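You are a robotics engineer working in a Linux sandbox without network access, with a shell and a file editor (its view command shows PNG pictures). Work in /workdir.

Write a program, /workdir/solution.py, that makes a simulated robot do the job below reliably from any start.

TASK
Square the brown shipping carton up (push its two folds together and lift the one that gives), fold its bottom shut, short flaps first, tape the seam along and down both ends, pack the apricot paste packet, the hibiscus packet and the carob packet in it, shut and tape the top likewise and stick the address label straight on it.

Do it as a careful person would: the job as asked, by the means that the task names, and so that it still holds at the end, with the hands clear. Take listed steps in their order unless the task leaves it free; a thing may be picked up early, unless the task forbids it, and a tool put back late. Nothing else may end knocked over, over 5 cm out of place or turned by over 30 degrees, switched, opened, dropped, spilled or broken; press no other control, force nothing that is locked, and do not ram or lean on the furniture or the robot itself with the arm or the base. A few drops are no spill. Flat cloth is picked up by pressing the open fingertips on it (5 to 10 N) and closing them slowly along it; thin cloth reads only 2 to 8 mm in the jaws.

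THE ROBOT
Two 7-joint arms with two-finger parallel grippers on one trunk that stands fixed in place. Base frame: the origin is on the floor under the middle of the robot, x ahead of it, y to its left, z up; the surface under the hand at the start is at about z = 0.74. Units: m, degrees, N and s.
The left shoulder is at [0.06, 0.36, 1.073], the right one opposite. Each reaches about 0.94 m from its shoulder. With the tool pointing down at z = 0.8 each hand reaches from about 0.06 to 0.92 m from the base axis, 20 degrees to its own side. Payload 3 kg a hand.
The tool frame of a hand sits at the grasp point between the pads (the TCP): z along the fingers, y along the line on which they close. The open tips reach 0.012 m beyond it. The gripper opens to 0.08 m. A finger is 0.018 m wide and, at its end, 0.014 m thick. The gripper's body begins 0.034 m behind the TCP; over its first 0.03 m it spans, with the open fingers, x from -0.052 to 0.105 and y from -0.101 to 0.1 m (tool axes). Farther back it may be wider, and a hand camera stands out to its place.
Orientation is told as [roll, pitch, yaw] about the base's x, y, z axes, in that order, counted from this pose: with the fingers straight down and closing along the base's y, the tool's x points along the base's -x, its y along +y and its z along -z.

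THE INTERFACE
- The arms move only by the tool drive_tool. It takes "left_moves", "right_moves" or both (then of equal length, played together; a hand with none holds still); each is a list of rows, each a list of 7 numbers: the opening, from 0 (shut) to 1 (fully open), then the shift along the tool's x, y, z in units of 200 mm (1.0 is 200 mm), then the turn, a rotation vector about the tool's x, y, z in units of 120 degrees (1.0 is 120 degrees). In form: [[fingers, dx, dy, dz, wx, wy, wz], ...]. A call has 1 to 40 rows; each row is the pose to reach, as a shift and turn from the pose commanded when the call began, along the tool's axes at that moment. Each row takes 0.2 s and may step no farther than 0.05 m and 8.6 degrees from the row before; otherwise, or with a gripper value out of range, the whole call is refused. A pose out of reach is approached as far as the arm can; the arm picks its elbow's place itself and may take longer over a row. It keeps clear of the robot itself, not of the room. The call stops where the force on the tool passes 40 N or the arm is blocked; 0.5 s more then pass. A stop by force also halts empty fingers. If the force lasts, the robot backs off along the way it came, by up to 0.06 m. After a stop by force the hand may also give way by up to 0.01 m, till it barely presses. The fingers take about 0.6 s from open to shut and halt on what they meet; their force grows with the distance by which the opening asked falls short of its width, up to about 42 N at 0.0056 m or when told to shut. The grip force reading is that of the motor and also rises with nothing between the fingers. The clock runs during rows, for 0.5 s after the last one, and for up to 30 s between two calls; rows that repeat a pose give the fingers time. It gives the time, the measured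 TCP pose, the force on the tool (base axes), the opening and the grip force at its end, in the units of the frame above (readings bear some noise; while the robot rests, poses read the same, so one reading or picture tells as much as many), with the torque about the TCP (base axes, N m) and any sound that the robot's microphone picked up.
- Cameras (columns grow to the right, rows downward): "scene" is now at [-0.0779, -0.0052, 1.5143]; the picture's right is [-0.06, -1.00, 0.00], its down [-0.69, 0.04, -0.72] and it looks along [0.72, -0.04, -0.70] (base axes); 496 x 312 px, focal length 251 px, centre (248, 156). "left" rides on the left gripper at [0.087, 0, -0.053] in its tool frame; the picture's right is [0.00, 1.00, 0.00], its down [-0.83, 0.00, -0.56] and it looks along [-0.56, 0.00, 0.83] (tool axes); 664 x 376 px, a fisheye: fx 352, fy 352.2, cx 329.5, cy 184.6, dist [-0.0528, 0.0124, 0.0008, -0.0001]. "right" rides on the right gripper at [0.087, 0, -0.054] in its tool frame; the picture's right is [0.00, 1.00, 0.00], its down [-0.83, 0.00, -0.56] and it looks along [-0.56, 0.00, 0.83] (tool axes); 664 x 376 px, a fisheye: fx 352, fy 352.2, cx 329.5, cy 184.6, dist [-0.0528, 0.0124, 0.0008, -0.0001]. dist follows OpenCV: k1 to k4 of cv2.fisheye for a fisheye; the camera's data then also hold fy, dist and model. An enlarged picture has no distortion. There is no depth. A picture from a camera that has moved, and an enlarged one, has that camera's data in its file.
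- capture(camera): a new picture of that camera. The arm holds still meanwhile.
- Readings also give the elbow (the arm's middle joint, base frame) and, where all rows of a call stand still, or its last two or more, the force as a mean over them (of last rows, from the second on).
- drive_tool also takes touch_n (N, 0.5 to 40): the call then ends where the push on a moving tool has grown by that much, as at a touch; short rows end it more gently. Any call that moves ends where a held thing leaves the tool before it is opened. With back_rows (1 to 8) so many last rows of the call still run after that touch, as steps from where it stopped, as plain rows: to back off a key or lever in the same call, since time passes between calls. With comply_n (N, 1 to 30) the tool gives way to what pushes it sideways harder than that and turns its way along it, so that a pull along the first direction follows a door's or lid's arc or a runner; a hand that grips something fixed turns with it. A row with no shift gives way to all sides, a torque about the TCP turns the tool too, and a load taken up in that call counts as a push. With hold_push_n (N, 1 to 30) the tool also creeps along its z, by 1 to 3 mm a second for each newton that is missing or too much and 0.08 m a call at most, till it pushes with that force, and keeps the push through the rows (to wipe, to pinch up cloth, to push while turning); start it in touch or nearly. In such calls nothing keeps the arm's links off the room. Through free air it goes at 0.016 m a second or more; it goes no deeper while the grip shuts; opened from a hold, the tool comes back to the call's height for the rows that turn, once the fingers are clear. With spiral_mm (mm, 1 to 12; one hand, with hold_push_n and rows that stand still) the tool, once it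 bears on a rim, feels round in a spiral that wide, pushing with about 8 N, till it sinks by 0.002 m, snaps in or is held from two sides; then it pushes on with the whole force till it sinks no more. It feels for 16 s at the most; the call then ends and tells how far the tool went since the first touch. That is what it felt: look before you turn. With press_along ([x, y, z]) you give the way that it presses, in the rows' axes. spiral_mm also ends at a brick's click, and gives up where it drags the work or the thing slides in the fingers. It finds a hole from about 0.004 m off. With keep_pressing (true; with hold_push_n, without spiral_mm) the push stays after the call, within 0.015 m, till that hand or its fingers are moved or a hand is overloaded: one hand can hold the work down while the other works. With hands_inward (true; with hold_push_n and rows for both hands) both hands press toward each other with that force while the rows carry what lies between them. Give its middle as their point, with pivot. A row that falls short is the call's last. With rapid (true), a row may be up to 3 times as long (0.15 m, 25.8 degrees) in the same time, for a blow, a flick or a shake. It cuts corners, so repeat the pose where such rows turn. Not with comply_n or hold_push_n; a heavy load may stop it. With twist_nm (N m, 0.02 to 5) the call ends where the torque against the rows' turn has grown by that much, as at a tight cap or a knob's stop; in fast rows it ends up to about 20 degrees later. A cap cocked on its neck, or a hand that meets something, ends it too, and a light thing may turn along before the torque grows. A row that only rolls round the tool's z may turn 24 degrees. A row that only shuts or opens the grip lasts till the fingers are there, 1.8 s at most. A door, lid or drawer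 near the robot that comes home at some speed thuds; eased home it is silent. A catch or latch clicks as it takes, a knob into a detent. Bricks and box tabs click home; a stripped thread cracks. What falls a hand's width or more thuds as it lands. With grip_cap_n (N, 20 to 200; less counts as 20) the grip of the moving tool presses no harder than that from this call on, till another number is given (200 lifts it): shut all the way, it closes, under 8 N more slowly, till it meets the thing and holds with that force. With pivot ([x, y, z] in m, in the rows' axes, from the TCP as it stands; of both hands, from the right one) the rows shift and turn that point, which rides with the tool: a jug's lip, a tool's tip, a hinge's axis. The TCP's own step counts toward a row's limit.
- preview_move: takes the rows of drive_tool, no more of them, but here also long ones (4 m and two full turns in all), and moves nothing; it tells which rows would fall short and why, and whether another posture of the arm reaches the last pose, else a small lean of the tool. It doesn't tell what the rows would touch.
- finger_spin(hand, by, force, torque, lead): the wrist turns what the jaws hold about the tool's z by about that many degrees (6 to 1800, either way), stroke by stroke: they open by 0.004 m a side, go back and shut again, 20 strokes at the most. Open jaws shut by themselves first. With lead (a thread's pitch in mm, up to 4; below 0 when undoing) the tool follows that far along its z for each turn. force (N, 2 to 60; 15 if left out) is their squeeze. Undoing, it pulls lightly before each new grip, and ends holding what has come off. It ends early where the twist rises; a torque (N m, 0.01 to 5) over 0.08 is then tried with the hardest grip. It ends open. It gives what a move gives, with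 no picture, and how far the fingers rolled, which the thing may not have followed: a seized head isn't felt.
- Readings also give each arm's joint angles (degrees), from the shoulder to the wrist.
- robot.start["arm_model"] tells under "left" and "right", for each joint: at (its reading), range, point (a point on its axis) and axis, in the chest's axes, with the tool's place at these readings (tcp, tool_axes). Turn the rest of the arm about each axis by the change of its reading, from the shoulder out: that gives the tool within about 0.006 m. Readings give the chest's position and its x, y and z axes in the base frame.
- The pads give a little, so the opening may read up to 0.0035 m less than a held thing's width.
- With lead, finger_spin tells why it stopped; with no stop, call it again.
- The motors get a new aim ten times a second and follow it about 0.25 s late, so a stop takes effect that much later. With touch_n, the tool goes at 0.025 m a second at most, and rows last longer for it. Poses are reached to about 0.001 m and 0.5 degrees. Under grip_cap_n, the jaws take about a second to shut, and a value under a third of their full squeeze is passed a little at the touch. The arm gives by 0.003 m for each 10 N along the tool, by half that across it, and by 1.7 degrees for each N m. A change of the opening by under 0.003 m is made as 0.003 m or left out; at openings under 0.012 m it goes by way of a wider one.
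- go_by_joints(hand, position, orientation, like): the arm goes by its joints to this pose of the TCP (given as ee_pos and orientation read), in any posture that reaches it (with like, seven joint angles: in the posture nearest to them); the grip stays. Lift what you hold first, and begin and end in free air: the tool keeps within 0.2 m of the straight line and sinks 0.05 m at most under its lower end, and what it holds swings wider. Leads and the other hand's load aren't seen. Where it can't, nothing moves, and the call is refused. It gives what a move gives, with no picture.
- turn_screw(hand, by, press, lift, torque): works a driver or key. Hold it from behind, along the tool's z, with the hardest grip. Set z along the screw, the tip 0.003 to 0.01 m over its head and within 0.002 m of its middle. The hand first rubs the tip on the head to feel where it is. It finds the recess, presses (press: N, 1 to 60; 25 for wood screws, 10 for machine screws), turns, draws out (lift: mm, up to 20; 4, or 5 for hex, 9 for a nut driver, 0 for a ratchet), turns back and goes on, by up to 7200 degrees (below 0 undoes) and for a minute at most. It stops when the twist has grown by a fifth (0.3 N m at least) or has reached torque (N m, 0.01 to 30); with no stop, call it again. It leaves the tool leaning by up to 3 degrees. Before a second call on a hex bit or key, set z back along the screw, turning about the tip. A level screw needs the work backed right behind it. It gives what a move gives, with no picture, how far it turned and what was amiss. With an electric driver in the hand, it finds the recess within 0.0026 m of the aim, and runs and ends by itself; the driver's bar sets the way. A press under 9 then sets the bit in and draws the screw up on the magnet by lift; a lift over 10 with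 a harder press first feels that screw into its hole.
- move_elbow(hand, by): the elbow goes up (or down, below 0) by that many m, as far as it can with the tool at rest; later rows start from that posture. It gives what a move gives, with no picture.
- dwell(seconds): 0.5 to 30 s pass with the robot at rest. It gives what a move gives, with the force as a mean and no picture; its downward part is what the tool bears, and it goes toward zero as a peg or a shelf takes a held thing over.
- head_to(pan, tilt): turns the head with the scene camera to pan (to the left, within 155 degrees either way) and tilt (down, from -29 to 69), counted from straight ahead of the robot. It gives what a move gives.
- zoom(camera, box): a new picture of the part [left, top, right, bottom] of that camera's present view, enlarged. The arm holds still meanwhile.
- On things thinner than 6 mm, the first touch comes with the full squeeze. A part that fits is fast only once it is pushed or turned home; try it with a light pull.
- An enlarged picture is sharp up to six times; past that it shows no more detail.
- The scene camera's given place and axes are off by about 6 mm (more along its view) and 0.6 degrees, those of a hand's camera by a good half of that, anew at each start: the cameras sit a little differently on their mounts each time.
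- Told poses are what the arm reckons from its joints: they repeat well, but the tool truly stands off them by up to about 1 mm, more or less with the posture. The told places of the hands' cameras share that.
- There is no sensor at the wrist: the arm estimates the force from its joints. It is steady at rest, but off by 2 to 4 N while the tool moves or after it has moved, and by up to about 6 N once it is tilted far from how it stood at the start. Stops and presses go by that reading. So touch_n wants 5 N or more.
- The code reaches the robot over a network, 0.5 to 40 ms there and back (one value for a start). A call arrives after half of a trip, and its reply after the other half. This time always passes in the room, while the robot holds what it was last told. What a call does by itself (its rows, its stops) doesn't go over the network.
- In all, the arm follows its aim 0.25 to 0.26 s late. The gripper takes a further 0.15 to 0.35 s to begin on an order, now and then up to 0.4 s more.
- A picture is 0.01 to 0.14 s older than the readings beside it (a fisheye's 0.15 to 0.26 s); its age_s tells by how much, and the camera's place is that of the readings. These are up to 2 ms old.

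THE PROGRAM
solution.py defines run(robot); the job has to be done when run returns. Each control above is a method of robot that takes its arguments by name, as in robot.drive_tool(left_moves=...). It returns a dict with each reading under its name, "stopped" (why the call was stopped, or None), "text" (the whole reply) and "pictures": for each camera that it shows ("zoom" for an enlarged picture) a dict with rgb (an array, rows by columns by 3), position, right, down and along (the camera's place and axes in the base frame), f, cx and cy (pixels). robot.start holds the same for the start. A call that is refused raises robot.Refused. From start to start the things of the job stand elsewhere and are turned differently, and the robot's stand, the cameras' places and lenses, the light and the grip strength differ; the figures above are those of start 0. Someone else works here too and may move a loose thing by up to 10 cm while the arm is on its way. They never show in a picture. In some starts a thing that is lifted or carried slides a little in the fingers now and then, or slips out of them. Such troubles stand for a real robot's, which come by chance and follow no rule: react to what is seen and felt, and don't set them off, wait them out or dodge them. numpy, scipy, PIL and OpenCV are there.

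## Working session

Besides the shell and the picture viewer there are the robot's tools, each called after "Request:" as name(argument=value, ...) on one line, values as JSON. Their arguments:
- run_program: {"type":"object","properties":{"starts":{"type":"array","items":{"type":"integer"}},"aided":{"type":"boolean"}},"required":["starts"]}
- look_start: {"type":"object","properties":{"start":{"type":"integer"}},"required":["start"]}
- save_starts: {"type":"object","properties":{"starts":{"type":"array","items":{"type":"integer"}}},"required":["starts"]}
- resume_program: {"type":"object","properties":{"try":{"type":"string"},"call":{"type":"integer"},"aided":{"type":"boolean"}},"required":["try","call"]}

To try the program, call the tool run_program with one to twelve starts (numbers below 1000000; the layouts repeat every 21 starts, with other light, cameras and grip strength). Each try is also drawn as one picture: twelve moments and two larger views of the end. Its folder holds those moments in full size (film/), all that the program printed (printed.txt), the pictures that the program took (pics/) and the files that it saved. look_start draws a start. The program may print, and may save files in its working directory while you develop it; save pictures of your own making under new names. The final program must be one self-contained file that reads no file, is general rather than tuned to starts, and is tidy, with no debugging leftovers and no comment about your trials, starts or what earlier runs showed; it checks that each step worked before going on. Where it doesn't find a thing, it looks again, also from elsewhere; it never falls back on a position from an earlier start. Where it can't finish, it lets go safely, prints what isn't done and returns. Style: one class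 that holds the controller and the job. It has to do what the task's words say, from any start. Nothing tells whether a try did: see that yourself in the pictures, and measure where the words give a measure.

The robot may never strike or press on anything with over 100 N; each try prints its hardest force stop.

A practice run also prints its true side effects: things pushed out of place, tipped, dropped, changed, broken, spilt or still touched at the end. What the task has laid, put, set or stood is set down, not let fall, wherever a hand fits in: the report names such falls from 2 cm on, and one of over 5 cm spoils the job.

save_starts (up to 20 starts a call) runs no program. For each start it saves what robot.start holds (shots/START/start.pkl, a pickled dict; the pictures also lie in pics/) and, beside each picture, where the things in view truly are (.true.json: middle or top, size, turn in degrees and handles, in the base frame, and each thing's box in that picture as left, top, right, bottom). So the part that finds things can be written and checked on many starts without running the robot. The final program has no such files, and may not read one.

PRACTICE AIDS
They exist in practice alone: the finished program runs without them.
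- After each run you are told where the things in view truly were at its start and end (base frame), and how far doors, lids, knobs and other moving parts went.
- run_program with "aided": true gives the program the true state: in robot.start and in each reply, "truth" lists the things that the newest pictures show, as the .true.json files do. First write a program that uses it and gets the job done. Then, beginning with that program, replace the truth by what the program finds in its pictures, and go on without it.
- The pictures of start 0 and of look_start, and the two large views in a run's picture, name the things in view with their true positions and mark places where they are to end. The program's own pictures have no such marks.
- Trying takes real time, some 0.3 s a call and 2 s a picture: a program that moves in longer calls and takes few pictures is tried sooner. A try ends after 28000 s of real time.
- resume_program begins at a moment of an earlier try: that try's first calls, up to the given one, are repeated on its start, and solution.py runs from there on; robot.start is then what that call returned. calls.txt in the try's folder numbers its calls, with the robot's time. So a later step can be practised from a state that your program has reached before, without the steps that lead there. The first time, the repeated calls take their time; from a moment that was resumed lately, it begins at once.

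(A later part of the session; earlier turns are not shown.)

Request:
run_program(starts=[8,10,12,14,18,5], aided=true)

```text
start 8: the program ran to its end; ended at 1011 s after 500 calls; force stops 0; side effects: none; picture: runs/082_start8/film.png
truly, at the start (base frame, m): brown shipping carton middle [0.694, -0.052, 0.742], turned -64.0 degrees; apricot paste packet middle [0.717, 0.362, 0.759], turned -24.0 degrees; brown shipping carton inside top [0.654, -0.071, 0.813], turned -64.0 degrees; hibiscus packet middle [0.683, 0.284, 0.764], turned -24.0 degrees; carob packet middle [0.648, 0.206, 0.762], turned -24.0 degrees; address label middle [0.674, -0.449, 0.815], turned -74.0 degrees; packet tray middle [0.683, 0.284, 0.746], turned -114.0 degrees; brown shipping carton back bottom flap middle [0.678, -0.215, 0.751], turned to 0.0 degrees (shut 90.0, open 0.0); brown shipping carton front bottom flap middle [0.617, -0.089, 0.742], turned to 0.0 degrees (shut 90.0, open 0.0); brown shipping carton left bottom flap middle [0.605, -0.056, 0.748], turned to 0.0 degrees (shut 90.0, open 0.0); brown shipping carton back wall middle [0.755, -0.178, 0.751], turned to 178.0 degrees (shut 90.0, open 0.0); brown shipping carton left wall middle [0.679, -0.02, 0.748], turned to 2.0 degrees (shut 90.0, open 0.0); label feeder middle [0.699, -0.442, 0.777], turned -74.0 degrees; brown shipping carton back top flap middle [0.833, -0.14, 0.751], turned to 0.0 degrees (shut 90.0, open 0.0); brown shipping carton front top flap middle [0.772, -0.014, 0.742], turned to 0.0 degrees (shut 90.0, open 0.0); brown shipping carton left top flap middle [0.753, 0.016, 0.748], turned to 0.0 degrees (shut 90.0, open 0.0)
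truly, at the end (base frame, m): brown shipping carton middle [0.671, 0.061, 0.792], turned 25.0 degrees; address label middle [0.718, -0.026, 0.845], turned -67.0 degrees; label feeder middle [0.699, -0.442, 0.777], turned -74.0 degrees; packet tray middle [0.683, 0.284, 0.746], turned -114.0 degrees
truly, parts that move: brown shipping carton back bottom flap turns from 90 (shut) to 0 (open) degrees: 0 at the start, -1.2 to 90.3 on the way, 90 at the end; brown shipping carton front bottom flap turns from 90 (shut) to 0 (open) degrees: 0 at the start, 0 to 90.3 on the way, 90 at the end; brown shipping carton left bottom flap turns from 90 (shut) to 0 (open) degrees: 0 at the start, 0 to 144.5 on the way, 89.7 at the end; brown shipping carton back wall turns from 90 (shut) to 0 (open) degrees: 178 at the start, 45 to 178 on the way, 91 at the end; brown shipping carton left wall turns from 90 (shut) to 0 (open) degrees: 2 at the start, 2 to 135 on the way, 89 at the end; brown shipping carton back top flap turns from 90 (shut) to 0 (open) degrees: 0 at the start, -87.2 to 90.3 on the way, 90.3 at the end; brown shipping carton front top flap turns from 90 (shut) to 0 (open) degrees: 0 at the start, -87.5 to 90.3 on the way, 90.3 at the end; brown shipping carton left top flap turns from 90 (shut) to 0 (open) degrees: 0 at the start, -87.4 to 140.5 on the way, 90 at the end
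The carton is packed, taped and labelled.

start 10: the program ran to its end; ended at 770 s after 397 calls; force stops 0; side effects: none; picture: runs/082_start10/film.png
truly, at the start (base frame, m): brown shipping carton middle [0.721, -0.107, 0.742], turned -79.0 degrees; apricot paste packet middle [0.705, 0.312, 0.759], turned -15.0 degrees; brown shipping carton inside top [0.677, -0.115, 0.813], turned -79.0 degrees; hibiscus packet middle [0.682, 0.23, 0.764], turned -15.0 degrees; carob packet middle [0.66, 0.148, 0.762], turned -15.0 degrees; address label middle [0.681, -0.429, 0.815], turned -82.0 degrees; packet tray middle [0.682, 0.23, 0.746], turned -105.0 degrees; brown shipping carton back bottom flap middle [0.662, -0.26, 0.751], turned to 0.0 degrees (shut 90.0, open 0.0); brown shipping carton front bottom flap middle [0.636, -0.123, 0.742], turned to 0.0 degrees (shut 90.0, open 0.0); brown shipping carton left bottom flap middle [0.633, -0.088, 0.748], turned to 0.0 degrees (shut 90.0, open 0.0); brown shipping carton back wall middle [0.747, -0.244, 0.751], turned to 178.0 degrees (shut 90.0, open 0.0); label feeder middle [0.707, -0.425, 0.777], turned -82.0 degrees; brown shipping carton left wall middle [0.714, -0.072, 0.748], turned to 2.0 degrees (shut 90.0, open 0.0); red tape gun middle [0.906, 0.282, 0.769], turned -91.0 degrees; brown shipping carton back top flap middle [0.832, -0.228, 0.751], turned to 0.0 degrees (shut 90.0, open 0.0); brown shipping carton front top flap middle [0.806, -0.09, 0.742], turned to 0.0 degrees (shut 90.0, open 0.0)
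truly, at the end (base frame, m): brown shipping carton middle [0.716, -0.094, 0.792], turned -157.0 degrees; apricot paste packet middle [0.63, -0.051, 0.762], turned 114.0 degrees; brown shipping carton inside top [0.688, -0.028, 0.748], turned -157.0 degrees; hibiscus packet middle [0.681, -0.033, 0.763], turned 111.0 degrees; carob packet middle [0.746, -0.005, 0.765], turned 115.0 degrees; address label middle [0.681, -0.429, 0.815], turned -82.0 degrees; brown shipping carton back top flap middle [0.643, 0.06, 0.867], turned to -48.5 degrees (shut 90.0, open 0.0); brown shipping carton back wall middle [0.654, 0.035, 0.792], turned to 92.7 degrees (shut 90.0, open 0.0); brown shipping carton right top flap middle [0.619, -0.056, 0.842], turned to 85.0 degrees (shut 90.0, open 0.0); brown shipping carton left top flap middle [0.751, -0.003, 0.842], turned to 84.7 degrees (shut 90.0, open 0.0); brown shipping carton right wall middle [0.587, -0.071, 0.792], turned to 87.3 degrees (shut 90.0, open 0.0); brown shipping carton left wall middle [0.783, 0.013, 0.792], turned to 87.3 degrees (shut 90.0, open 0.0); packet tray middle [0.682, 0.23, 0.746], turned -105.0 degrees; brown shipping carton front top flap middle [0.727, -0.119, 0.866], turned to -49.1 degrees (shut 90.0, open 0.0); brown shipping carton front bottom flap middle [0.702, -0.061, 0.742], turned to 90.0 degrees (shut 90.0, open 0.0); red tape gun middle [0.903, 0.279, 0.769], turned -90.0 degrees
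truly, parts that move: brown shipping carton back bottom flap turns from 90 (shut) to 0 (open) degrees: 0 at the start, 0 to 90.3 on the way, 90 at the end; brown shipping carton front bottom flap turns from 90 (shut) to 0 (open) degrees: 0 at the start, -2.7 to 90.4 on the way, 90 at the end; brown shipping carton left bottom flap turns from 90 (shut) to 0 (open) degrees: 0 at the start, 0 to 145.1 on the way, 89.7 at the end; brown shipping carton back wall turns from 90 (shut) to 0 (open) degrees: 178 at the start, 45 to 178 on the way, 92.7 at the end; brown shipping carton left wall turns from 90 (shut) to 0 (open) degrees: 2 at the start, 2 to 135 on the way, 87.3 at the end; brown shipping carton back top flap turns from 90 (shut) to 0 (open) degrees: 0 at the start, -86.1 to 2.7 on the way, -48.5 at the end; brown shipping carton front top flap turns from 90 (shut) to 0 (open) degrees: 0 at the start, -87.8 to 1.9 on the way, -49.1 at the end; brown shipping carton left top flap turns from 90 (shut) to 0 (open) degrees: 0 at the start, -88.4 to 140.9 on the way, 84.7 at the end
Could not fold the top's long flaps: the right hand fell short of its goal
Could not fold the top's long flaps: the right hand fell short of its goal
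GAVE UP 15 fold the top's long flaps the right hand fell short of its goal

start 12: the program ran to its end; ended at 550 s after 269 calls; force stops 0; side effects: parcel gun is still touched; picture: runs/082_start12/film.png
truly, at the start (base frame, m): brown shipping carton middle [0.715, -0.007, 0.742], turned -110.0 degrees; apricot paste packet middle [0.677, 0.433, 0.759], turned 6.0 degrees; brown shipping carton inside top [0.673, 0.008, 0.813], turned -110.0 degrees; hibiscus packet middle [0.686, 0.349, 0.764], turned 6.0 degrees; carob packet middle [0.695, 0.264, 0.762], turned 6.0 degrees; address label middle [0.648, -0.343, 0.815], turned -91.0 degrees; brown shipping carton back wall middle [0.667, -0.139, 0.751], turned to 178.0 degrees (shut 90.0, open 0.0); brown shipping carton back bottom flap middle [0.586, -0.109, 0.751], turned to 0.0 degrees (shut 90.0, open 0.0); brown shipping carton right bottom flap middle [0.578, -0.143, 0.744], turned to -0.0 degrees (shut 90.0, open 0.0); brown shipping carton back top flap middle [0.748, -0.168, 0.751], turned to 0.0 degrees (shut 90.0, open 0.0); packet tray middle [0.686, 0.349, 0.746], turned -84.0 degrees; label feeder middle [0.674, -0.344, 0.777], turned -91.0 degrees; brown shipping carton front bottom flap middle [0.634, 0.022, 0.742], turned to 0.0 degrees (shut 90.0, open 0.0); brown shipping carton left wall middle [0.727, 0.026, 0.748], turned to 2.0 degrees (shut 90.0, open 0.0); brown shipping carton front top flap middle [0.796, -0.037, 0.742], turned to 0.0 degrees (shut 90.0, open 0.0); brown shipping carton left bottom flap middle [0.65, 0.054, 0.748], turned to 0.0 degrees (shut 90.0, open 0.0)
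truly, at the end (base frame, m): brown shipping carton middle [0.721, -0.016, 0.861], turned -175.0 degrees; apricot paste packet middle [0.677, 0.433, 0.759], turned 6.0 degrees; brown shipping carton inside top [0.727, -0.087, 0.906], turned -175.0 degrees; hibiscus packet middle [0.686, 0.349, 0.764], turned 6.0 degrees; carob packet middle [0.695, 0.264, 0.762], turned 6.0 degrees; address label middle [0.648, -0.343, 0.815], turned -91.0 degrees; red tape gun middle [0.819, -0.086, 1.068], turned -173.0 degrees; brown shipping carton back bottom flap middle [0.724, -0.124, 0.912], turned to 90.1 degrees (shut 90.0, open 0.0); brown shipping carton back wall middle [0.727, -0.159, 0.861], turned to 92.8 degrees (shut 90.0, open 0.0); brown shipping carton left bottom flap middle [0.795, -0.08, 0.908], turned to 90.0 degrees (shut 90.0, open 0.0); brown shipping carton front bottom flap middle [0.724, -0.051, 0.912], turned to 90.4 degrees (shut 90.0, open 0.0); brown shipping carton left wall middle [0.83, -0.079, 0.861], turned to 87.2 degrees (shut 90.0, open 0.0); brown shipping carton right bottom flap middle [0.653, -0.095, 0.908], turned to 90.1 degrees (shut 90.0, open 0.0); brown shipping carton back top flap middle [0.727, -0.159, 0.775], turned to 0.5 degrees (shut 90.0, open 0.0); label feeder middle [0.674, -0.344, 0.777], turned -91.0 degrees; brown shipping carton right wall middle [0.617, -0.097, 0.861], turned to 87.2 degrees (shut 90.0, open 0.0)
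truly, parts that move: brown shipping carton back wall turns from 90 (shut) to 0 (open) degrees: 178 at the start, 45 to 178 on the way, 92.8 at the end; brown shipping carton back bottom flap turns from 90 (shut) to 0 (open) degrees: 0 at the start, 0 to 90.3 on the way, 90.1 at the end; brown shipping carton right bottom flap turns from 90 (shut) to 0 (open) degrees: -0 at the start, -0 to 146 on the way, 90.1 at the end; brown shipping carton back top flap turns from 90 (shut) to 0 (open) degrees: 0 at the start, -0.3 to 2.1 on the way, 0.5 at the end; brown shipping carton front bottom flap turns from 90 (shut) to 0 (open) degrees: 0 at the start, -1.5 to 90.4 on the way, 90.4 at the end; brown shipping carton left wall turns from 90 (shut) to 0 (open) degrees: 2 at the start, 2 to 135 on the way, 87.2 at the end; brown shipping carton front top flap turns from 90 (shut) to 0 (open) degrees: 0 at the start, -0.4 to 1.3 on the way, -0.4 at the end; brown shipping carton left bottom flap turns from 90 (shut) to 0 (open) degrees: 0 at the start, 0 to 146 on the way, 90 at the end
Could not tape the bottom: the tape did not catch
Could not tape the bottom: the tape did not catch
GAVE UP 7 tape the bottom the left hand fell short of its goal

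start 14: the program ran to its end; ended at 1013 s after 504 calls; force stops 0; side effects: none; picture: runs/082_start14/film.png
truly, at the start (base frame, m): brown shipping carton middle [0.697, 0.092, 0.742], turned -78.0 degrees; apricot paste packet middle [0.686, 0.349, 0.759], turned 171.0 degrees; brown shipping carton inside top [0.653, 0.083, 0.813], turned -78.0 degrees; hibiscus packet middle [0.699, 0.433, 0.764], turned 171.0 degrees; carob packet middle [0.712, 0.517, 0.762], turned 171.0 degrees; address label middle [0.66, -0.321, 0.815], turned -56.0 degrees; brown shipping carton back bottom flap middle [0.641, -0.062, 0.751], turned to 0.0 degrees (shut 90.0, open 0.0); brown shipping carton back wall middle [0.725, -0.045, 0.751], turned to 178.0 degrees (shut 90.0, open 0.0); label feeder middle [0.681, -0.306, 0.777], turned -56.0 degrees; brown shipping carton front bottom flap middle [0.612, 0.075, 0.742], turned to 0.0 degrees (shut 90.0, open 0.0); brown shipping carton left bottom flap middle [0.609, 0.11, 0.748], turned to 0.0 degrees (shut 90.0, open 0.0); packet tray middle [0.699, 0.433, 0.746], turned 81.0 degrees; brown shipping carton back top flap middle [0.81, -0.027, 0.751], turned to 0.0 degrees (shut 90.0, open 0.0); brown shipping carton left wall middle [0.69, 0.127, 0.748], turned to 2.0 degrees (shut 90.0, open 0.0); brown shipping carton front top flap middle [0.781, 0.11, 0.742], turned to 0.0 degrees (shut 90.0, open 0.0); brown shipping carton left top flap middle [0.77, 0.144, 0.748], turned to 0.0 degrees (shut 90.0, open 0.0)
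truly, at the end (base frame, m): brown shipping carton middle [0.731, -0.071, 0.792], turned -156.0 degrees; address label middle [0.706, -0.031, 0.845], turned -67.0 degrees; label feeder middle [0.681, -0.306, 0.777], turned -56.0 degrees; packet tray middle [0.699, 0.433, 0.746], turned 81.0 degrees
truly, parts that move: brown shipping carton back bottom flap turns from 90 (shut) to 0 (open) degrees: 0 at the start, 0 to 90.3 on the way, 90 at the end; brown shipping carton back wall turns from 90 (shut) to 0 (open) degrees: 178 at the start, 45 to 178 on the way, 91 at the end; brown shipping carton front bottom flap turns from 90 (shut) to 0 (open) degrees: 0 at the start, -0.9 to 90.4 on the way, 90 at the end; brown shipping carton left bottom flap turns from 90 (shut) to 0 (open) degrees: 0 at the start, 0 to 146.6 on the way, 89.7 at the end; brown shipping carton back top flap turns from 90 (shut) to 0 (open) degrees: 0 at the start, -87.6 to 90.4 on the way, 90.2 at the end; brown shipping carton left wall turns from 90 (shut) to 0 (open) degrees: 2 at the start, 2 to 135 on the way, 89 at the end; brown shipping carton front top flap turns from 90 (shut) to 0 (open) degrees: 0 at the start, -88 to 90.3 on the way, 90.3 at the end; brown shipping carton left top flap turns from 90 (shut) to 0 (open) degrees: 0 at the start, -87.8 to 137.3 on the way, 90 at the end
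Could not fold the top's long flaps: the right hand fell short of its goal
The carton is packed, taped and labelled.

start 18: the program ran to its end; ended at 79 s after 60 calls; force stops 0; side effects: none; picture: runs/082_start18/film.png
truly, at the start (base frame, m): brown shipping carton middle [0.739, 0.056, 0.742], turned -103.0 degrees; apricot paste packet middle [0.711, 0.249, 0.759], turned -168.0 degrees; brown shipping carton inside top [0.695, 0.067, 0.813], turned -103.0 degrees; hibiscus packet middle [0.694, 0.333, 0.764], turned -168.0 degrees; carob packet middle [0.677, 0.416, 0.762], turned -168.0 degrees; address label middle [0.65, -0.31, 0.815], turned -116.0 degrees; packet tray middle [0.694, 0.333, 0.746], turned 102.0 degrees; label feeder middle [0.674, -0.321, 0.777], turned -116.0 degrees; brown shipping carton left bottom flap middle [0.666, 0.11, 0.748], turned to 0.0 degrees (shut 90.0, open 0.0); brown shipping carton back bottom flap middle [0.622, -0.06, 0.751], turned to 0.0 degrees (shut 90.0, open 0.0); brown shipping carton back wall middle [0.706, -0.08, 0.751], turned to 178.0 degrees (shut 90.0, open 0.0); brown shipping carton front bottom flap middle [0.655, 0.076, 0.742], turned to 0.0 degrees (shut 90.0, open 0.0); brown shipping carton left wall middle [0.747, 0.091, 0.748], turned to 2.0 degrees (shut 90.0, open 0.0); brown shipping carton back top flap middle [0.79, -0.1, 0.751], turned to 0.0 degrees (shut 90.0, open 0.0); red tape gun middle [0.9, 0.389, 0.769], turned -88.0 degrees; brown shipping carton left top flap middle [0.827, 0.072, 0.748], turned to 0.0 degrees (shut 90.0, open 0.0)
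truly, at the end (base frame, m): brown shipping carton middle [0.739, 0.056, 0.742], turned -103.0 degrees; apricot paste packet middle [0.711, 0.249, 0.759], turned -168.0 degrees; brown shipping carton inside top [0.695, 0.067, 0.813], turned -103.0 degrees; hibiscus packet middle [0.694, 0.333, 0.764], turned -168.0 degrees; carob packet middle [0.677, 0.416, 0.762], turned -168.0 degrees; address label middle [0.65, -0.31, 0.815], turned -116.0 degrees; label feeder middle [0.674, -0.321, 0.777], turned -116.0 degrees
truly, parts that move: brown shipping carton left bottom flap turns from 90 (shut) to 0 (open) degrees: 0 at the start, 0 to 0 on the way, 0 at the end; brown shipping carton back bottom flap turns from 90 (shut) to 0 (open) degrees: 0 at the start, 0 to 0 on the way, 0 at the end; brown shipping carton back wall turns from 90 (shut) to 0 (open) degrees: 178 at the start, 178 to 178 on the way, 178 at the end; brown shipping carton front bottom flap turns from 90 (shut) to 0 (open) degrees: 0 at the start, 0 to 0 on the way, 0 at the end; brown shipping carton left wall turns from 90 (shut) to 0 (open) degrees: 2 at the start, 2 to 2 on the way, 2 at the end; brown shipping carton back top flap turns from 90 (shut) to 0 (open) degrees: 0 at the start, 0 to 0 on the way, 0 at the end; brown shipping carton left top flap turns from 90 (shut) to 0 (open) degrees: 0 at the start, 0 to 0 on the way, 0 at the end; brown shipping carton right wall turns from 90 (shut) to 0 (open) degrees: 2 at the start, 2 to 2 on the way, 2 at the end
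Could not measure the carton: the carton has moved
Could not measure the carton: the carton has moved
GAVE UP 1 measure the carton the carton has moved

start 5: the program ran to its end; ended at 1039 s after 525 calls; force stops 0; side effects: none; picture: runs/082_start5/film.png
truly, at the start (base frame, m): brown shipping carton middle [0.738, -0.023, 0.742], turned -84.0 degrees; apricot paste packet middle [0.712, 0.246, 0.759], turned 171.0 degrees; brown shipping carton inside top [0.693, -0.028, 0.813], turned -84.0 degrees; hibiscus packet middle [0.726, 0.33, 0.764], turned 171.0 degrees; carob packet middle [0.739, 0.414, 0.762], turned 171.0 degrees; address label middle [0.686, -0.373, 0.815], turned -62.0 degrees; brown shipping carton back bottom flap middle [0.665, -0.171, 0.751], turned to 0.0 degrees (shut 90.0, open 0.0); brown shipping carton front bottom flap middle [0.652, -0.032, 0.742], turned to 0.0 degrees (shut 90.0, open 0.0); brown shipping carton left bottom flap middle [0.652, 0.003, 0.748], turned to 0.0 degrees (shut 90.0, open 0.0); brown shipping carton back wall middle [0.751, -0.163, 0.751], turned to 178.0 degrees (shut 90.0, open 0.0); brown shipping carton left wall middle [0.734, 0.012, 0.748], turned to 2.0 degrees (shut 90.0, open 0.0); packet tray middle [0.726, 0.33, 0.746], turned 81.0 degrees; label feeder middle [0.709, -0.36, 0.777], turned -62.0 degrees; brown shipping carton back top flap middle [0.837, -0.154, 0.751], turned to 0.0 degrees (shut 90.0, open 0.0); brown shipping carton front top flap middle [0.823, -0.015, 0.742], turned to 0.0 degrees (shut 90.0, open 0.0); brown shipping carton left top flap middle [0.816, 0.02, 0.748], turned to 0.0 degrees (shut 90.0, open 0.0)
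truly, at the end (base frame, m): brown shipping carton middle [0.735, -0.07, 0.792], turned -156.0 degrees; address label middle [0.708, -0.031, 0.845], turned -67.0 degrees; label feeder middle [0.709, -0.36, 0.777], turned -62.0 degrees
truly, parts that move: brown shipping carton back bottom flap turns from 90 (shut) to 0 (open) degrees: 0 at the start, 0 to 90.4 on the way, 90 at the end; brown shipping carton front bottom flap turns from 90 (shut) to 0 (open) degrees: 0 at the start, -1.9 to 90.3 on the way, 90 at the end; brown shipping carton left bottom flap turns from 90 (shut) to 0 (open) degrees: 0 at the start, 0 to 148.1 on the way, 89.7 at the end; brown shipping carton back wall turns from 90 (shut) to 0 (open) degrees: 178 at the start, 45 to 178 on the way, 90.9 at the end; brown shipping carton left wall turns from 90 (shut) to 0 (open) degrees: 2 at the start, 2 to 135 on the way, 89.1 at the end; brown shipping carton back top flap turns from 90 (shut) to 0 (open) degrees: 0 at the start, -87.6 to 90.3 on the way, 90 at the end; brown shipping carton front top flap turns from 90 (shut) to 0 (open) degrees: 0 at the start, -88.6 to 90.4 on the way, 90.3 at the end; brown shipping carton left top flap turns from 90 (shut) to 0 (open) degrees: 0 at the start, -88.5 to 135.7 on the way, 90 at the end
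The carton is packed, taped and labelled.
```

```bash
cd /workdir; cat dev/lg.sh; cat runs/082_start18/log.txt | cut -c1-200 | head -60; cat src/d_look.py
```

```text
#!/bin/bash
# lg.sh run from to : calls from..to without pictures and free moves (A=1 all), joint angles with Q=1, torques with T=1, flaps with P=1
awk -v a=$2 -v b=${3:-9999} '/^#/{n=substr($1,2)+0} n>=a && n<=b' /workdir/runs/$1/log.txt | grep -v " dw ||.*shoot\|shoot.* dw\| ca ||\| zo ||" | if [ -z "$A" ]; then grep -v "^#.*\(swing_to\|rise\) "; else cat; fi | sed 's/see_carton.see_carton/see/; s/^\(\S*\) t[0-9]* \(work.\)\?attempt\./\1 /; s/back_off.back_off/BACK/; s/ dr |//; s/[lrfb]bf=90 //g; s/[lr]w=8[789] //g; s/ t90//; s/; the commanded pose is now the measured one//; s/ (the readings are from after the stop)//; s/, approached as far as the arm can//' | if [ -z "$Q" ]; then sed 's/ q\[[^]]*\]//g'; else cat; fi | if [ -z "$T" ]; then sed 's/ T\[[^]]*\]//g'; else cat; fi | if [ -z "$P" ]; then sed 's/[a-z]*=-\?[0-9]* //g'; else cat; fi | cut -c1-${W:-200}
STEP 0 find the carton at call 0 t=0
#1 t2 work.attempt.find_carton.choose_parks he || lw=2 C[739 56 742] y-103 t0
#2 t-1 work.attempt.find_carton.choose_parks ca || lw=2 C[739 56 742] y-103 t0
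#3 t3 work.attempt.find_carton.survey.park.rise dr | L[585 330 1070] F[-0 -1 0] T[0.19 -0.01 0.04] o79.9 q[4 -4 -0 123 0 60 3] | R[611 -217 1072] F[-0 0 -2] T[0.06 -0.08 0.06] o79.9 q[10 4 5 114 -0 62
#4 t4 work.attempt.find_carton.survey.park.swing_to go | L[466 469 1123] F[-0 -0 2] T[0.11 0.05 0.05] o79.9 q[-14 -24 -1 136 -0 68 -15] ||  C[739 56 742] y-103 t0
#5 t6 work.attempt.find_carton.survey.park.swing_to go | R[473 -433 1123] F[0 -1 1] T[-0.01 0.04 -0.03] o79.9 q[-7 -24 -2 136 -1 68 -9] ||  C[739 56 742] y-103 t0
#6 t7 work.attempt.find_carton.survey.shoot.shoot.wait dw ||  C[739 56 742] y-103 t0
#7 t-1 work.attempt.find_carton.survey.shoot.shoot ca ||  C[739 56 742] y-103 t0
#8 t8 work.attempt.find_carton.survey.shoot.shoot.wait dw ||  C[739 56 742] y-103 t0
#9 t-1 work.attempt.find_carton.survey.shoot.shoot ca ||  C[739 56 742] y-103 t0
#10 t-1 work.attempt.find_carton.survey.shoot.shoot zo ||  C[739 56 742] y-103 t0
   SPOT carton 0.89 [716 -8 77] err [-7 4 -0]
   SPOT carton 0.85 [710 -21 77] err [-14 -8 -0]
   SPOT carton 0.78 [740 -3 77] err [16 9 -0]
STEP 1 measure the carton at call 10 t=8
#11 t-1 work.attempt.measure_flat.measure_flat.see_flat.see_carton.see_carton.shoot.shoot zo ||  C[739 56 742] y-103 t0
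   SEE flat_model 0.65 [739 -3] [77] err [15.3 9.1 0.0]
#12 t11 work.attempt.measure_flat.measure_flat.approach dr | R[473 -433 1123] F[0 -1 1] T[-0.02 0.06 -0.03] o79.9 q[-7 -24 -2 136 -1 69 -9] ||  C[739 56 742] y-103 t0
#13 t12 work.attempt.measure_flat.measure_flat.approach.swing_to go | R[626 -316 1104] F[0 0 -1] T[0.05 -0.01 0.07] o79.9 q[4 2 1 111 -1 67 -54] || rw=2 C[739 56 742] y-103 t0
#14 t14 work.attempt.measure_flat.measure_flat.approach.swing_to go | R[718 -137 1020] F[1 0 -1] T[-0.06 0.09 0.02] o79.9 q[19 28 -1 86 0 65 -99] || lw=2 rw=2 C[739 56 742] y-103 t0
#15 t15 work.attempt.measure_flat.measure_flat.approach dr | R[719 -139 1020] F[0 0 -1] T[-0.09 0.04 -0.05] o79.9 q[19 29 -1 86 0 66 -99] || lw=2 rw=2 C[739 56 742] y-103 t0
#16 t16 work.attempt.measure_flat.measure_flat.shoot.shoot.wait dw || lw=2 rw=2 C[739 56 742] y-103 t0
#17 t-1 work.attempt.measure_flat.measure_flat.shoot.shoot ca || lw=2 C[739 56 742] y-103 t0
#18 t17 work.attempt.measure_flat.measure_flat.approach dr | R[719 -139 1020] F[0 0 -1] T[-0.09 0.03 -0.05] o79.9 q[19 29 -1 86 0 66 -99] || lw=2 C[739 56 742] y-103 t0
#19 t22 work.attempt.measure_flat.measure_flat.approach.swing_to go | R[616 57 1020] F[-0 0 -0] T[0.02 0.00 -0.07] o79.9 q[46 29 -12 86 6 66 96] || lw=2 C[739 56 742] y-103 t0
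#20 t23 work.attempt.measure_flat.measure_flat.approach dr | R[617 58 1020] F[-0 0 -0] T[0.01 0.00 -0.03] o79.9 q[46 29 -12 86 6 66 96] || lw=2 C[739 56 742] y-103 t0
#21 t24 work.attempt.measure_flat.measure_flat.shoot.shoot.wait dw || lw=2 C[739 56 742] y-103 t0
#22 t-1 work.attempt.measure_flat.measure_flat.shoot.shoot ca || lw=2 C[739 56 742] y-103 t0
#23 t26 work.attempt.measure_flat.measure_flat.see_flat.park.rise dr | R[617 58 1070] F[0 -0 -2] T[-0.02 0.05 -0.06] o79.9 q[46 28 -12 81 6 72 96] || lw=2 C[739 56 742] y-103 t0
#24 t28 work.attempt.measure_flat.measure_flat.see_flat.park.swing_to go | R[613 -232 1126] F[0 -0 -2] T[0.01 -0.12 -0.03] o79.9 q[24 2 -12 108 2 70 44] ||  C[739 56 742] y-103 t0
#25 t30 work.attempt.measure_flat.measure_flat.see_flat.park.swing_to go | R[474 -433 1123] F[-1 -0 -1] T[0.06 -0.08 -0.04] o79.9 q[-7 -24 -2 136 -1 68 -9] ||  C[739 56 742] y-103 t0
#26 t-1 work.attempt.measure_flat.measure_flat.see_flat.see_carton.see_carton.shoot.shoot zo ||  C[739 56 742] y-103 t0
   SEE flat_model 0.64 [739 -3] [77] err [15.6 9.5 0.2]
FAILED 1 RuntimeError('the carton has moved') | measure_flat:1021 < measure_flat:1570 < f:1585
#27 t33 work.attempt.back_off.back_off.wait dw ||  C[739 56 742] y-103 t0
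STEP 1 measure the carton at call 27 t=33
#28 t-1 work.attempt.measure_flat.measure_flat.see_flat.see_carton.see_carton.shoot.shoot zo ||  C[739 56 742] y-103 t0
   SEE flat_model 0.64 [739 -3] [77] err [15.6 9.5 0.2]
#29 t34 work.attempt.measure_flat.measure_flat.approach dr | R[474 -432 1123] F[-1 0 -1] T[0.03 -0.07 -0.08] o79.9 q[-7 -24 -2 136 -1 68 -9] ||  C[739 56 742] y-103 t0
#30 t37 work.attempt.measure_flat.measure_flat.approach.swing_to go | R[627 -316 1104] F[-0 -0 0] T[0.09 -0.11 -0.09] o79.9 q[4 2 0 111 -1 67 -54] ||  C[739 56 742] y-103 t0
#31 t39 work.attempt.measure_flat.measure_flat.approach.swing_to go | R[719 -137 1020] F[0 -1 -1] T[0.03 0.04 -0.05] o79.9 q[19 29 -0 86 0 66 -99] || lw=2 C[739 56 742] y-103 t0
#32 t40 work.attempt.measure_flat.measure_flat.approach dr | R[719 -137 1020] F[-0 -1 -1] T[0.14 -0.05 -0.03] o79.9 q[19 29 -0 86 0 65 -99] || lw=2 C[739 56 742] y-103 t0
#33 t40 work.attempt.measure_flat.measure_flat.shoot.shoot.wait dw || lw=2 C[739 56 742] y-103 t0
#34 t-1 work.attempt.measure_flat.measure_flat.shoot.shoot ca || lw=2 C[739 56 742] y-103 t0
#35 t42 work.attempt.measure_flat.measure_flat.approach dr | R[719 -137 1020] F[-0 -1 -0] T[0.14 -0.06 -0.04] o79.9 q[19 29 -0 86 0 65 -99] || lw=2 C[739 56 742] y-103 t0
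#36 t47 work.attempt.measure_flat.measure_flat.approach.swing_to go | R[617 57 1020] F[-0 0 -1] T[-0.04 0.01 -0.11] o79.9 q[45 29 -10 86 5 65 96] || lw=2 C[739 56 742] y-103 t0
#37 t48 work.attempt.measure_flat.measure_flat.approach dr | R[617 57 1020] F[-1 -0 -0] T[0.01 -0.13 -0.07] o79.9 q[45 29 -10 85 5 66 96] || lw=2 C[739 56 742] y-103 t0
#38 t49 work.attempt.measure_flat.measure_flat.shoot.shoot.wait dw || lw=2 C[739 56 742] y-103 t0
#39 t-1 work.attempt.measure_flat.measure_flat.shoot.shoot ca || lw=2 C[739 56 742] y-103 t0
#40 t50 work.attempt.measure_flat.measure_flat.see_flat.park.rise dr | R[617 57 1070] F[-0 0 -1] T[-0.01 -0.08 -0.04] o79.9 q[44 27 -10 81 5 72 97] || lw=2 C[739 56 742] y-103 t0
#41 t53 work.attempt.measure_flat.measure_flat.see_flat.park.swing_to go | R[612 -232 1127] F[-1 -1 -1] T[0.05 -0.03 -0.06] o79.9 q[23 2 -10 108 2 71 44] ||  C[739 56 742] y-103 t0
#42 t55 work.attempt.measure_flat.measure_flat.see_flat.park.swing_to go | R[473 -433 1123] F[1 0 0] T[0.09 0.15 -0.01] o79.9 q[-7 -24 -2 136 -1 68 -9] ||  C[739 56 742] y-103 t0
#43 t-1 work.attempt.measure_flat.measure_flat.see_flat.see_carton.see_carton.shoot.shoot zo ||  C[739 56 742] y-103 t0
   SEE flat_model 0.64 [738 -3] [77] err [15.2 9.1 0.2]
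FAILED 1 RuntimeError('the carton has moved') | measure_flat:1021 < measure_flat:1570 < f:1585
#44 t58 work.attempt.back_off.back_off.wait dw ||  C[739 56 742] y-103 t0
STEP 1 measure the carton at call 44 t=58
#45 t-1 work.attempt.measure_flat.measure_flat.see_flat.see_carton.see_carton.shoot.shoot zo ||  C[739 56 742] y-103 t0
   SEE flat_model 0.65 [739 -4] [77] err [15.7 8.4 -0.0]
#46 t59 work.attempt.measure_flat.measure_flat.approach dr | R[474 -432 1123] F[0 0 -0] T[0.02 0.03 0.00] o79.9 q[-7 -24 -2 136 -1 69 -9] ||  C[739 56 742] y-103 t0

    # ---------------------------------------------------------------- looking

    def blind(self, camera):
        """Spheres round the parts of the robot that a camera may have in view, and round the gun while it is held."""
        parts = [carried(fingers(self.aim[hand][2]), *self.pose(hand)) + (0, 0, 0, 0.004) if hand == camera else
                 spheres(hand, self.reading(hand, "joint angles"), self.aim[hand][2]) + (0, 0, 0, 0.015) for hand in HANDS]
        if self.load == "tape gun":
            parts.append(carried(GUN_IN_HAND, *self.pose("left")) + (0, 0, 0, 0.012))
        return np.vstack(parts)

    def shoot(self, camera, corners=None):
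        """A new picture with what is needed to chart it; that of the head is enlarged round the given corners."""
        if camera in HANDS:
            self.wait(0.5)
            picture = self.robot.capture(camera=camera)["pictures"][camera]
        else:
            pixels = np.clip(project(self.head, corners), 0, self.head["rgb"].shape[1::-1])
            picture = shifted(self.robot.zoom(camera=camera, box=[int(v) for v in (*pixels.min(0), *pixels.max(0))])["pictures"]["zoom"], *self.skew)
        return picture, self.tint[camera], self.blind(camera), self.table

    def on_table(self, x, y):
        front, ahead = frame(*self.table)
        return 0 < (vec(x, y, 0) - front) @ ahead < WORK_DEPTH and abs((vec(x, y, 0) - front) @ left_of(ahead)) < TABLE_WIDTH / 2

    def find_table(self, shots):
        views = [chart(*shot, vec(0.8, 0, TABLE), 1.2, 0.01) for shot in shots]
        rows, columns = np.nonzero(sum(view["table"] for view in views) > 0.5)
        if len(rows) < 1000:
            raise RuntimeError("the table is not in view")
        middle = views[0]["corner"] + 0.01 * vec(np.median(columns), np.median(rows), 0)
        fits = [fit(views, table_model, (*(middle - 0.35 * heading(yaw))[:2], yaw), (0.08, 0.08, 10)) for yaw in range(-60, 61, 30)]
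        self.table = max(fits, key=lambda place: agreement(views, table_model(*place)))

    def choose_parks(self):
        """Finds each hand a place that is clear of the walls, of the other arm's work and of the head's view of the table's middle."""
        def cost(hand, goal):
            strain, (balls,) = self.sweep(hand, [goal])
            apart = math.dist(goal[hand][0][:2], middle[:2])
            return strain + self.crowding(balls, 0.05) + max(0, -gap(balls[4:], view)) / 0.01 + max(apart - 0.55, 10 * (0.55 - apart))

        front, ahead = frame(*self.table)
        eye, middle = vec(*self.robot.start["pictures"]["scene"]["position"]), front + 0.2 * ahead + 0.05 * left_of(ahead) + 0.85 * Z
        view = np.array([(*(eye + (middle - eye) * f), 0.27 * f) for f in np.linspace(0.2, 1, 12)])
        for hand in HANDS:
            goals = [{hand: (SHOULDER[hand] + 0.42 * heading(bearing) + 0.05 * Z, leaning(ahead, 0, -1), 1.0)} for bearing in range(-60, 61, 5)]
            self.parks.update(min(goals, key=functools.partial(cost, hand)))
        self.robot.head_to(pan=yaw_of(middle - eye), tilt=42)
        self.head = self.robot.capture(camera="scene")["pictures"]["scene"]

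    def spot(self, name, shot, centre, span, pitch):
        """How like a thing the best match in one picture is, and its place. A good match where it was seen last counts first."""
        model, colour, size, height = THINGS[name]
        views = [chart(*shot, flat(centre) + (TABLE + height) * Z, span, pitch)]
        fits = [fit(views, model, self.places[name])] if name in self.places else []
        if not fits or likeness(views, model(*fits[0])) < 0.45:
            fits += search(views, model, colour, size, self.on_table)
        return max(((likeness(views, model(*place)), place) for place in fits if abs(place - centre)[:2].max() < span - 0.04),
                   key=lambda match: match[0], default=(-1, None))

    def survey(self, *names):
        """Looks for things from the parking places and, while one is missing, from along the table's edge."""
        front, ahead = frame(*self.table)
        self.park()
        shots = [self.shoot(hand) for hand in HANDS] + [self.shoot("scene", block(*self.table, (0.25, 0, 0.05), (0.25, 0.62, 0.05)))]
        viewpoints = [("left", 0.33), ("right", -0.3), ("left", 0.05), ("right", -0.05)]
        while True:
            for name in list(names):
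                sightings = [self.spot(name, shot, front + 0.23 * ahead, 0.65, 0.003) for shot in shots]
                best, place = max(sightings, key=lambda sighting: sighting[0])
                if best > LIKE:
                    alike = [other for like, other in sightings if like > 0.7 * best and math.dist(other[:2], place[:2]) < 0.03]
                    self.places[name] = vec(*np.mean(alike, 0)[:2], place[2])
                    names = [other for other in names if other != name]
            if not names:
                return
            if not viewpoints:
                raise RuntimeError("not found: " + ", ".join(names))
            hand, side = viewpoints.pop(0)
            self.swing_to(hand, self.hover({hand: (front + 0.08 * ahead + side * left_of(ahead), leaning(ahead, 0, -1), 1.0)}, 1.1))
            shots = [self.shoot(hand)]
            self.park(hand)

    def see_carton(self, model, *guesses):
        """The carton's place and shape in the head's picture, near one of the guesses or wherever it has got to."""
        x, y, yaw, *shape = guesses[0]
        shot = self.shoot("scene", block(x, y, 0, (0, 0, 0.12), (0.24, 0.28, 0.12)))
        views = [chart(*shot, vec(x, y, TABLE + 0.08), 0.36, 0.0016, blur=1.5)]
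        fits = [fit(views, model, guess) for guess in guesses]
        if max(likeness(views, model(*values)) for values in fits) < 0.5:
            fits += search(views, model, "brown", 0.2, self.on_table, yaw + vec(-24, -12, 0, 12, 24), shape)
        values = max(fits, key=lambda values: agreement(views, model(*values)))
        if likeness(views, model(*values)) < 0.3:
            raise RuntimeError("the carton does not have the shape that it should")
        return values

    def see_flat(self, *guesses):
        self.park()
        self.places["carton"] = self.see_carton(flat_model, *guesses)
        return self.places["carton"]

    def measure_box(self, place, short, long):
        """Measures the standing carton; the arguments tell where it is expected and how its flaps are bent."""
        values = self.see_carton(box_model(self.rim), (*place, short, long))
        self.box, self.bends = values[:3], values[3:]

    def see_box(self, place, short, long):
        self.park()
        self.measure_box(place, short, long)

    def see_label(self, model, place, height):
        """How like a model the head's picture is round a place, and the place that fits best."""
        shot = self.shoot("scene", block(*place, (0, 0, height), (0.14, 0.14, 0.04)))
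        views = [chart(*shot, vec(*place[:2], TABLE + height), 0.15, 0.0012, blur=1.5)]
        found = fit(views, model, place, (0.005, 0.005, 3))
        return likeness(views, model(*found)), found

    def measure_flat(self):
        """Measures the flat carton from two opposite sides, so that a hand camera's errors cancel, and sets the head right by it."""
        self.skew = np.eye(3), np.zeros(3)
        before = self.see_flat(self.places["carton"])
        centre = frame(*before)[0]
        hand = min(HANDS, key=lambda hand: np.linalg.norm(centre - SHOULDER[hand]))
        out = unit(flat(centre - SHOULDER[hand]))
        fits, slots = [], 0
        for d in (left_of(out), -left_of(out)):
            self.approach({hand: (centre - 0.08 * out - 0.11 * d + 1.02 * Z, leaning(d, 0, -1), 1.0)}, height=1.02)
            views = [chart(*self.shoot(hand), centre + (TABLE + 0.01) * Z, 0.3, 0.0012, blur=2)]
            fits.append(fit(views, flat_model, before))
            slots += agreement(views, slots_model(*fits[-1])) - agreement(views, slots_model(*fits[-1] + 180 * Z))
        after = self.see_flat(before)
        if math.dist(before[:2], after[:2]) > 0.012 or math.dist(fits[0][:2], fits[1][:2]) > 0.025:
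            raise RuntimeError("the carton has moved")
        seen, true = self.see_carton(flat_model, (*after, 0)), np.mean(fits, 0)
        spin = turn(Z, true[2] - seen[2])
        self.skew = spin, flat(true) - spin @ flat(seen) - Z * seen[3] / 1000
        self.places["carton"] = true + 180 * (slots < 0) * Z

    def reach_for(self, name, grasps):
        """Brings a hand close to a thing, looking at it from there until it is where it was thought; gives the easiest grasp."""
        for _ in range(4):
            place = self.places[name]
            choice = self.easiest(grasps(place), name, 0.5 * np.arange(len(grasps(place))))
            way = grasps(place)[choice]
            (hand,) = way[0]
            self.approach(*way)
            like, found = self.spot(name, self.shoot(hand), place, 0.22, 0.0012)
            if like > LIKE:
                found[2] = place[2] + wrap(found[2] - place[2], 180 if name in PACKETS else 360)
                self.places[name] = found
                if near(found, place, 0.02, 12):
                    return grasps(found)[choice][1:]
            else:
                self.survey(name)
        raise RuntimeError(f"the {name} was not where it had been seen")
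```

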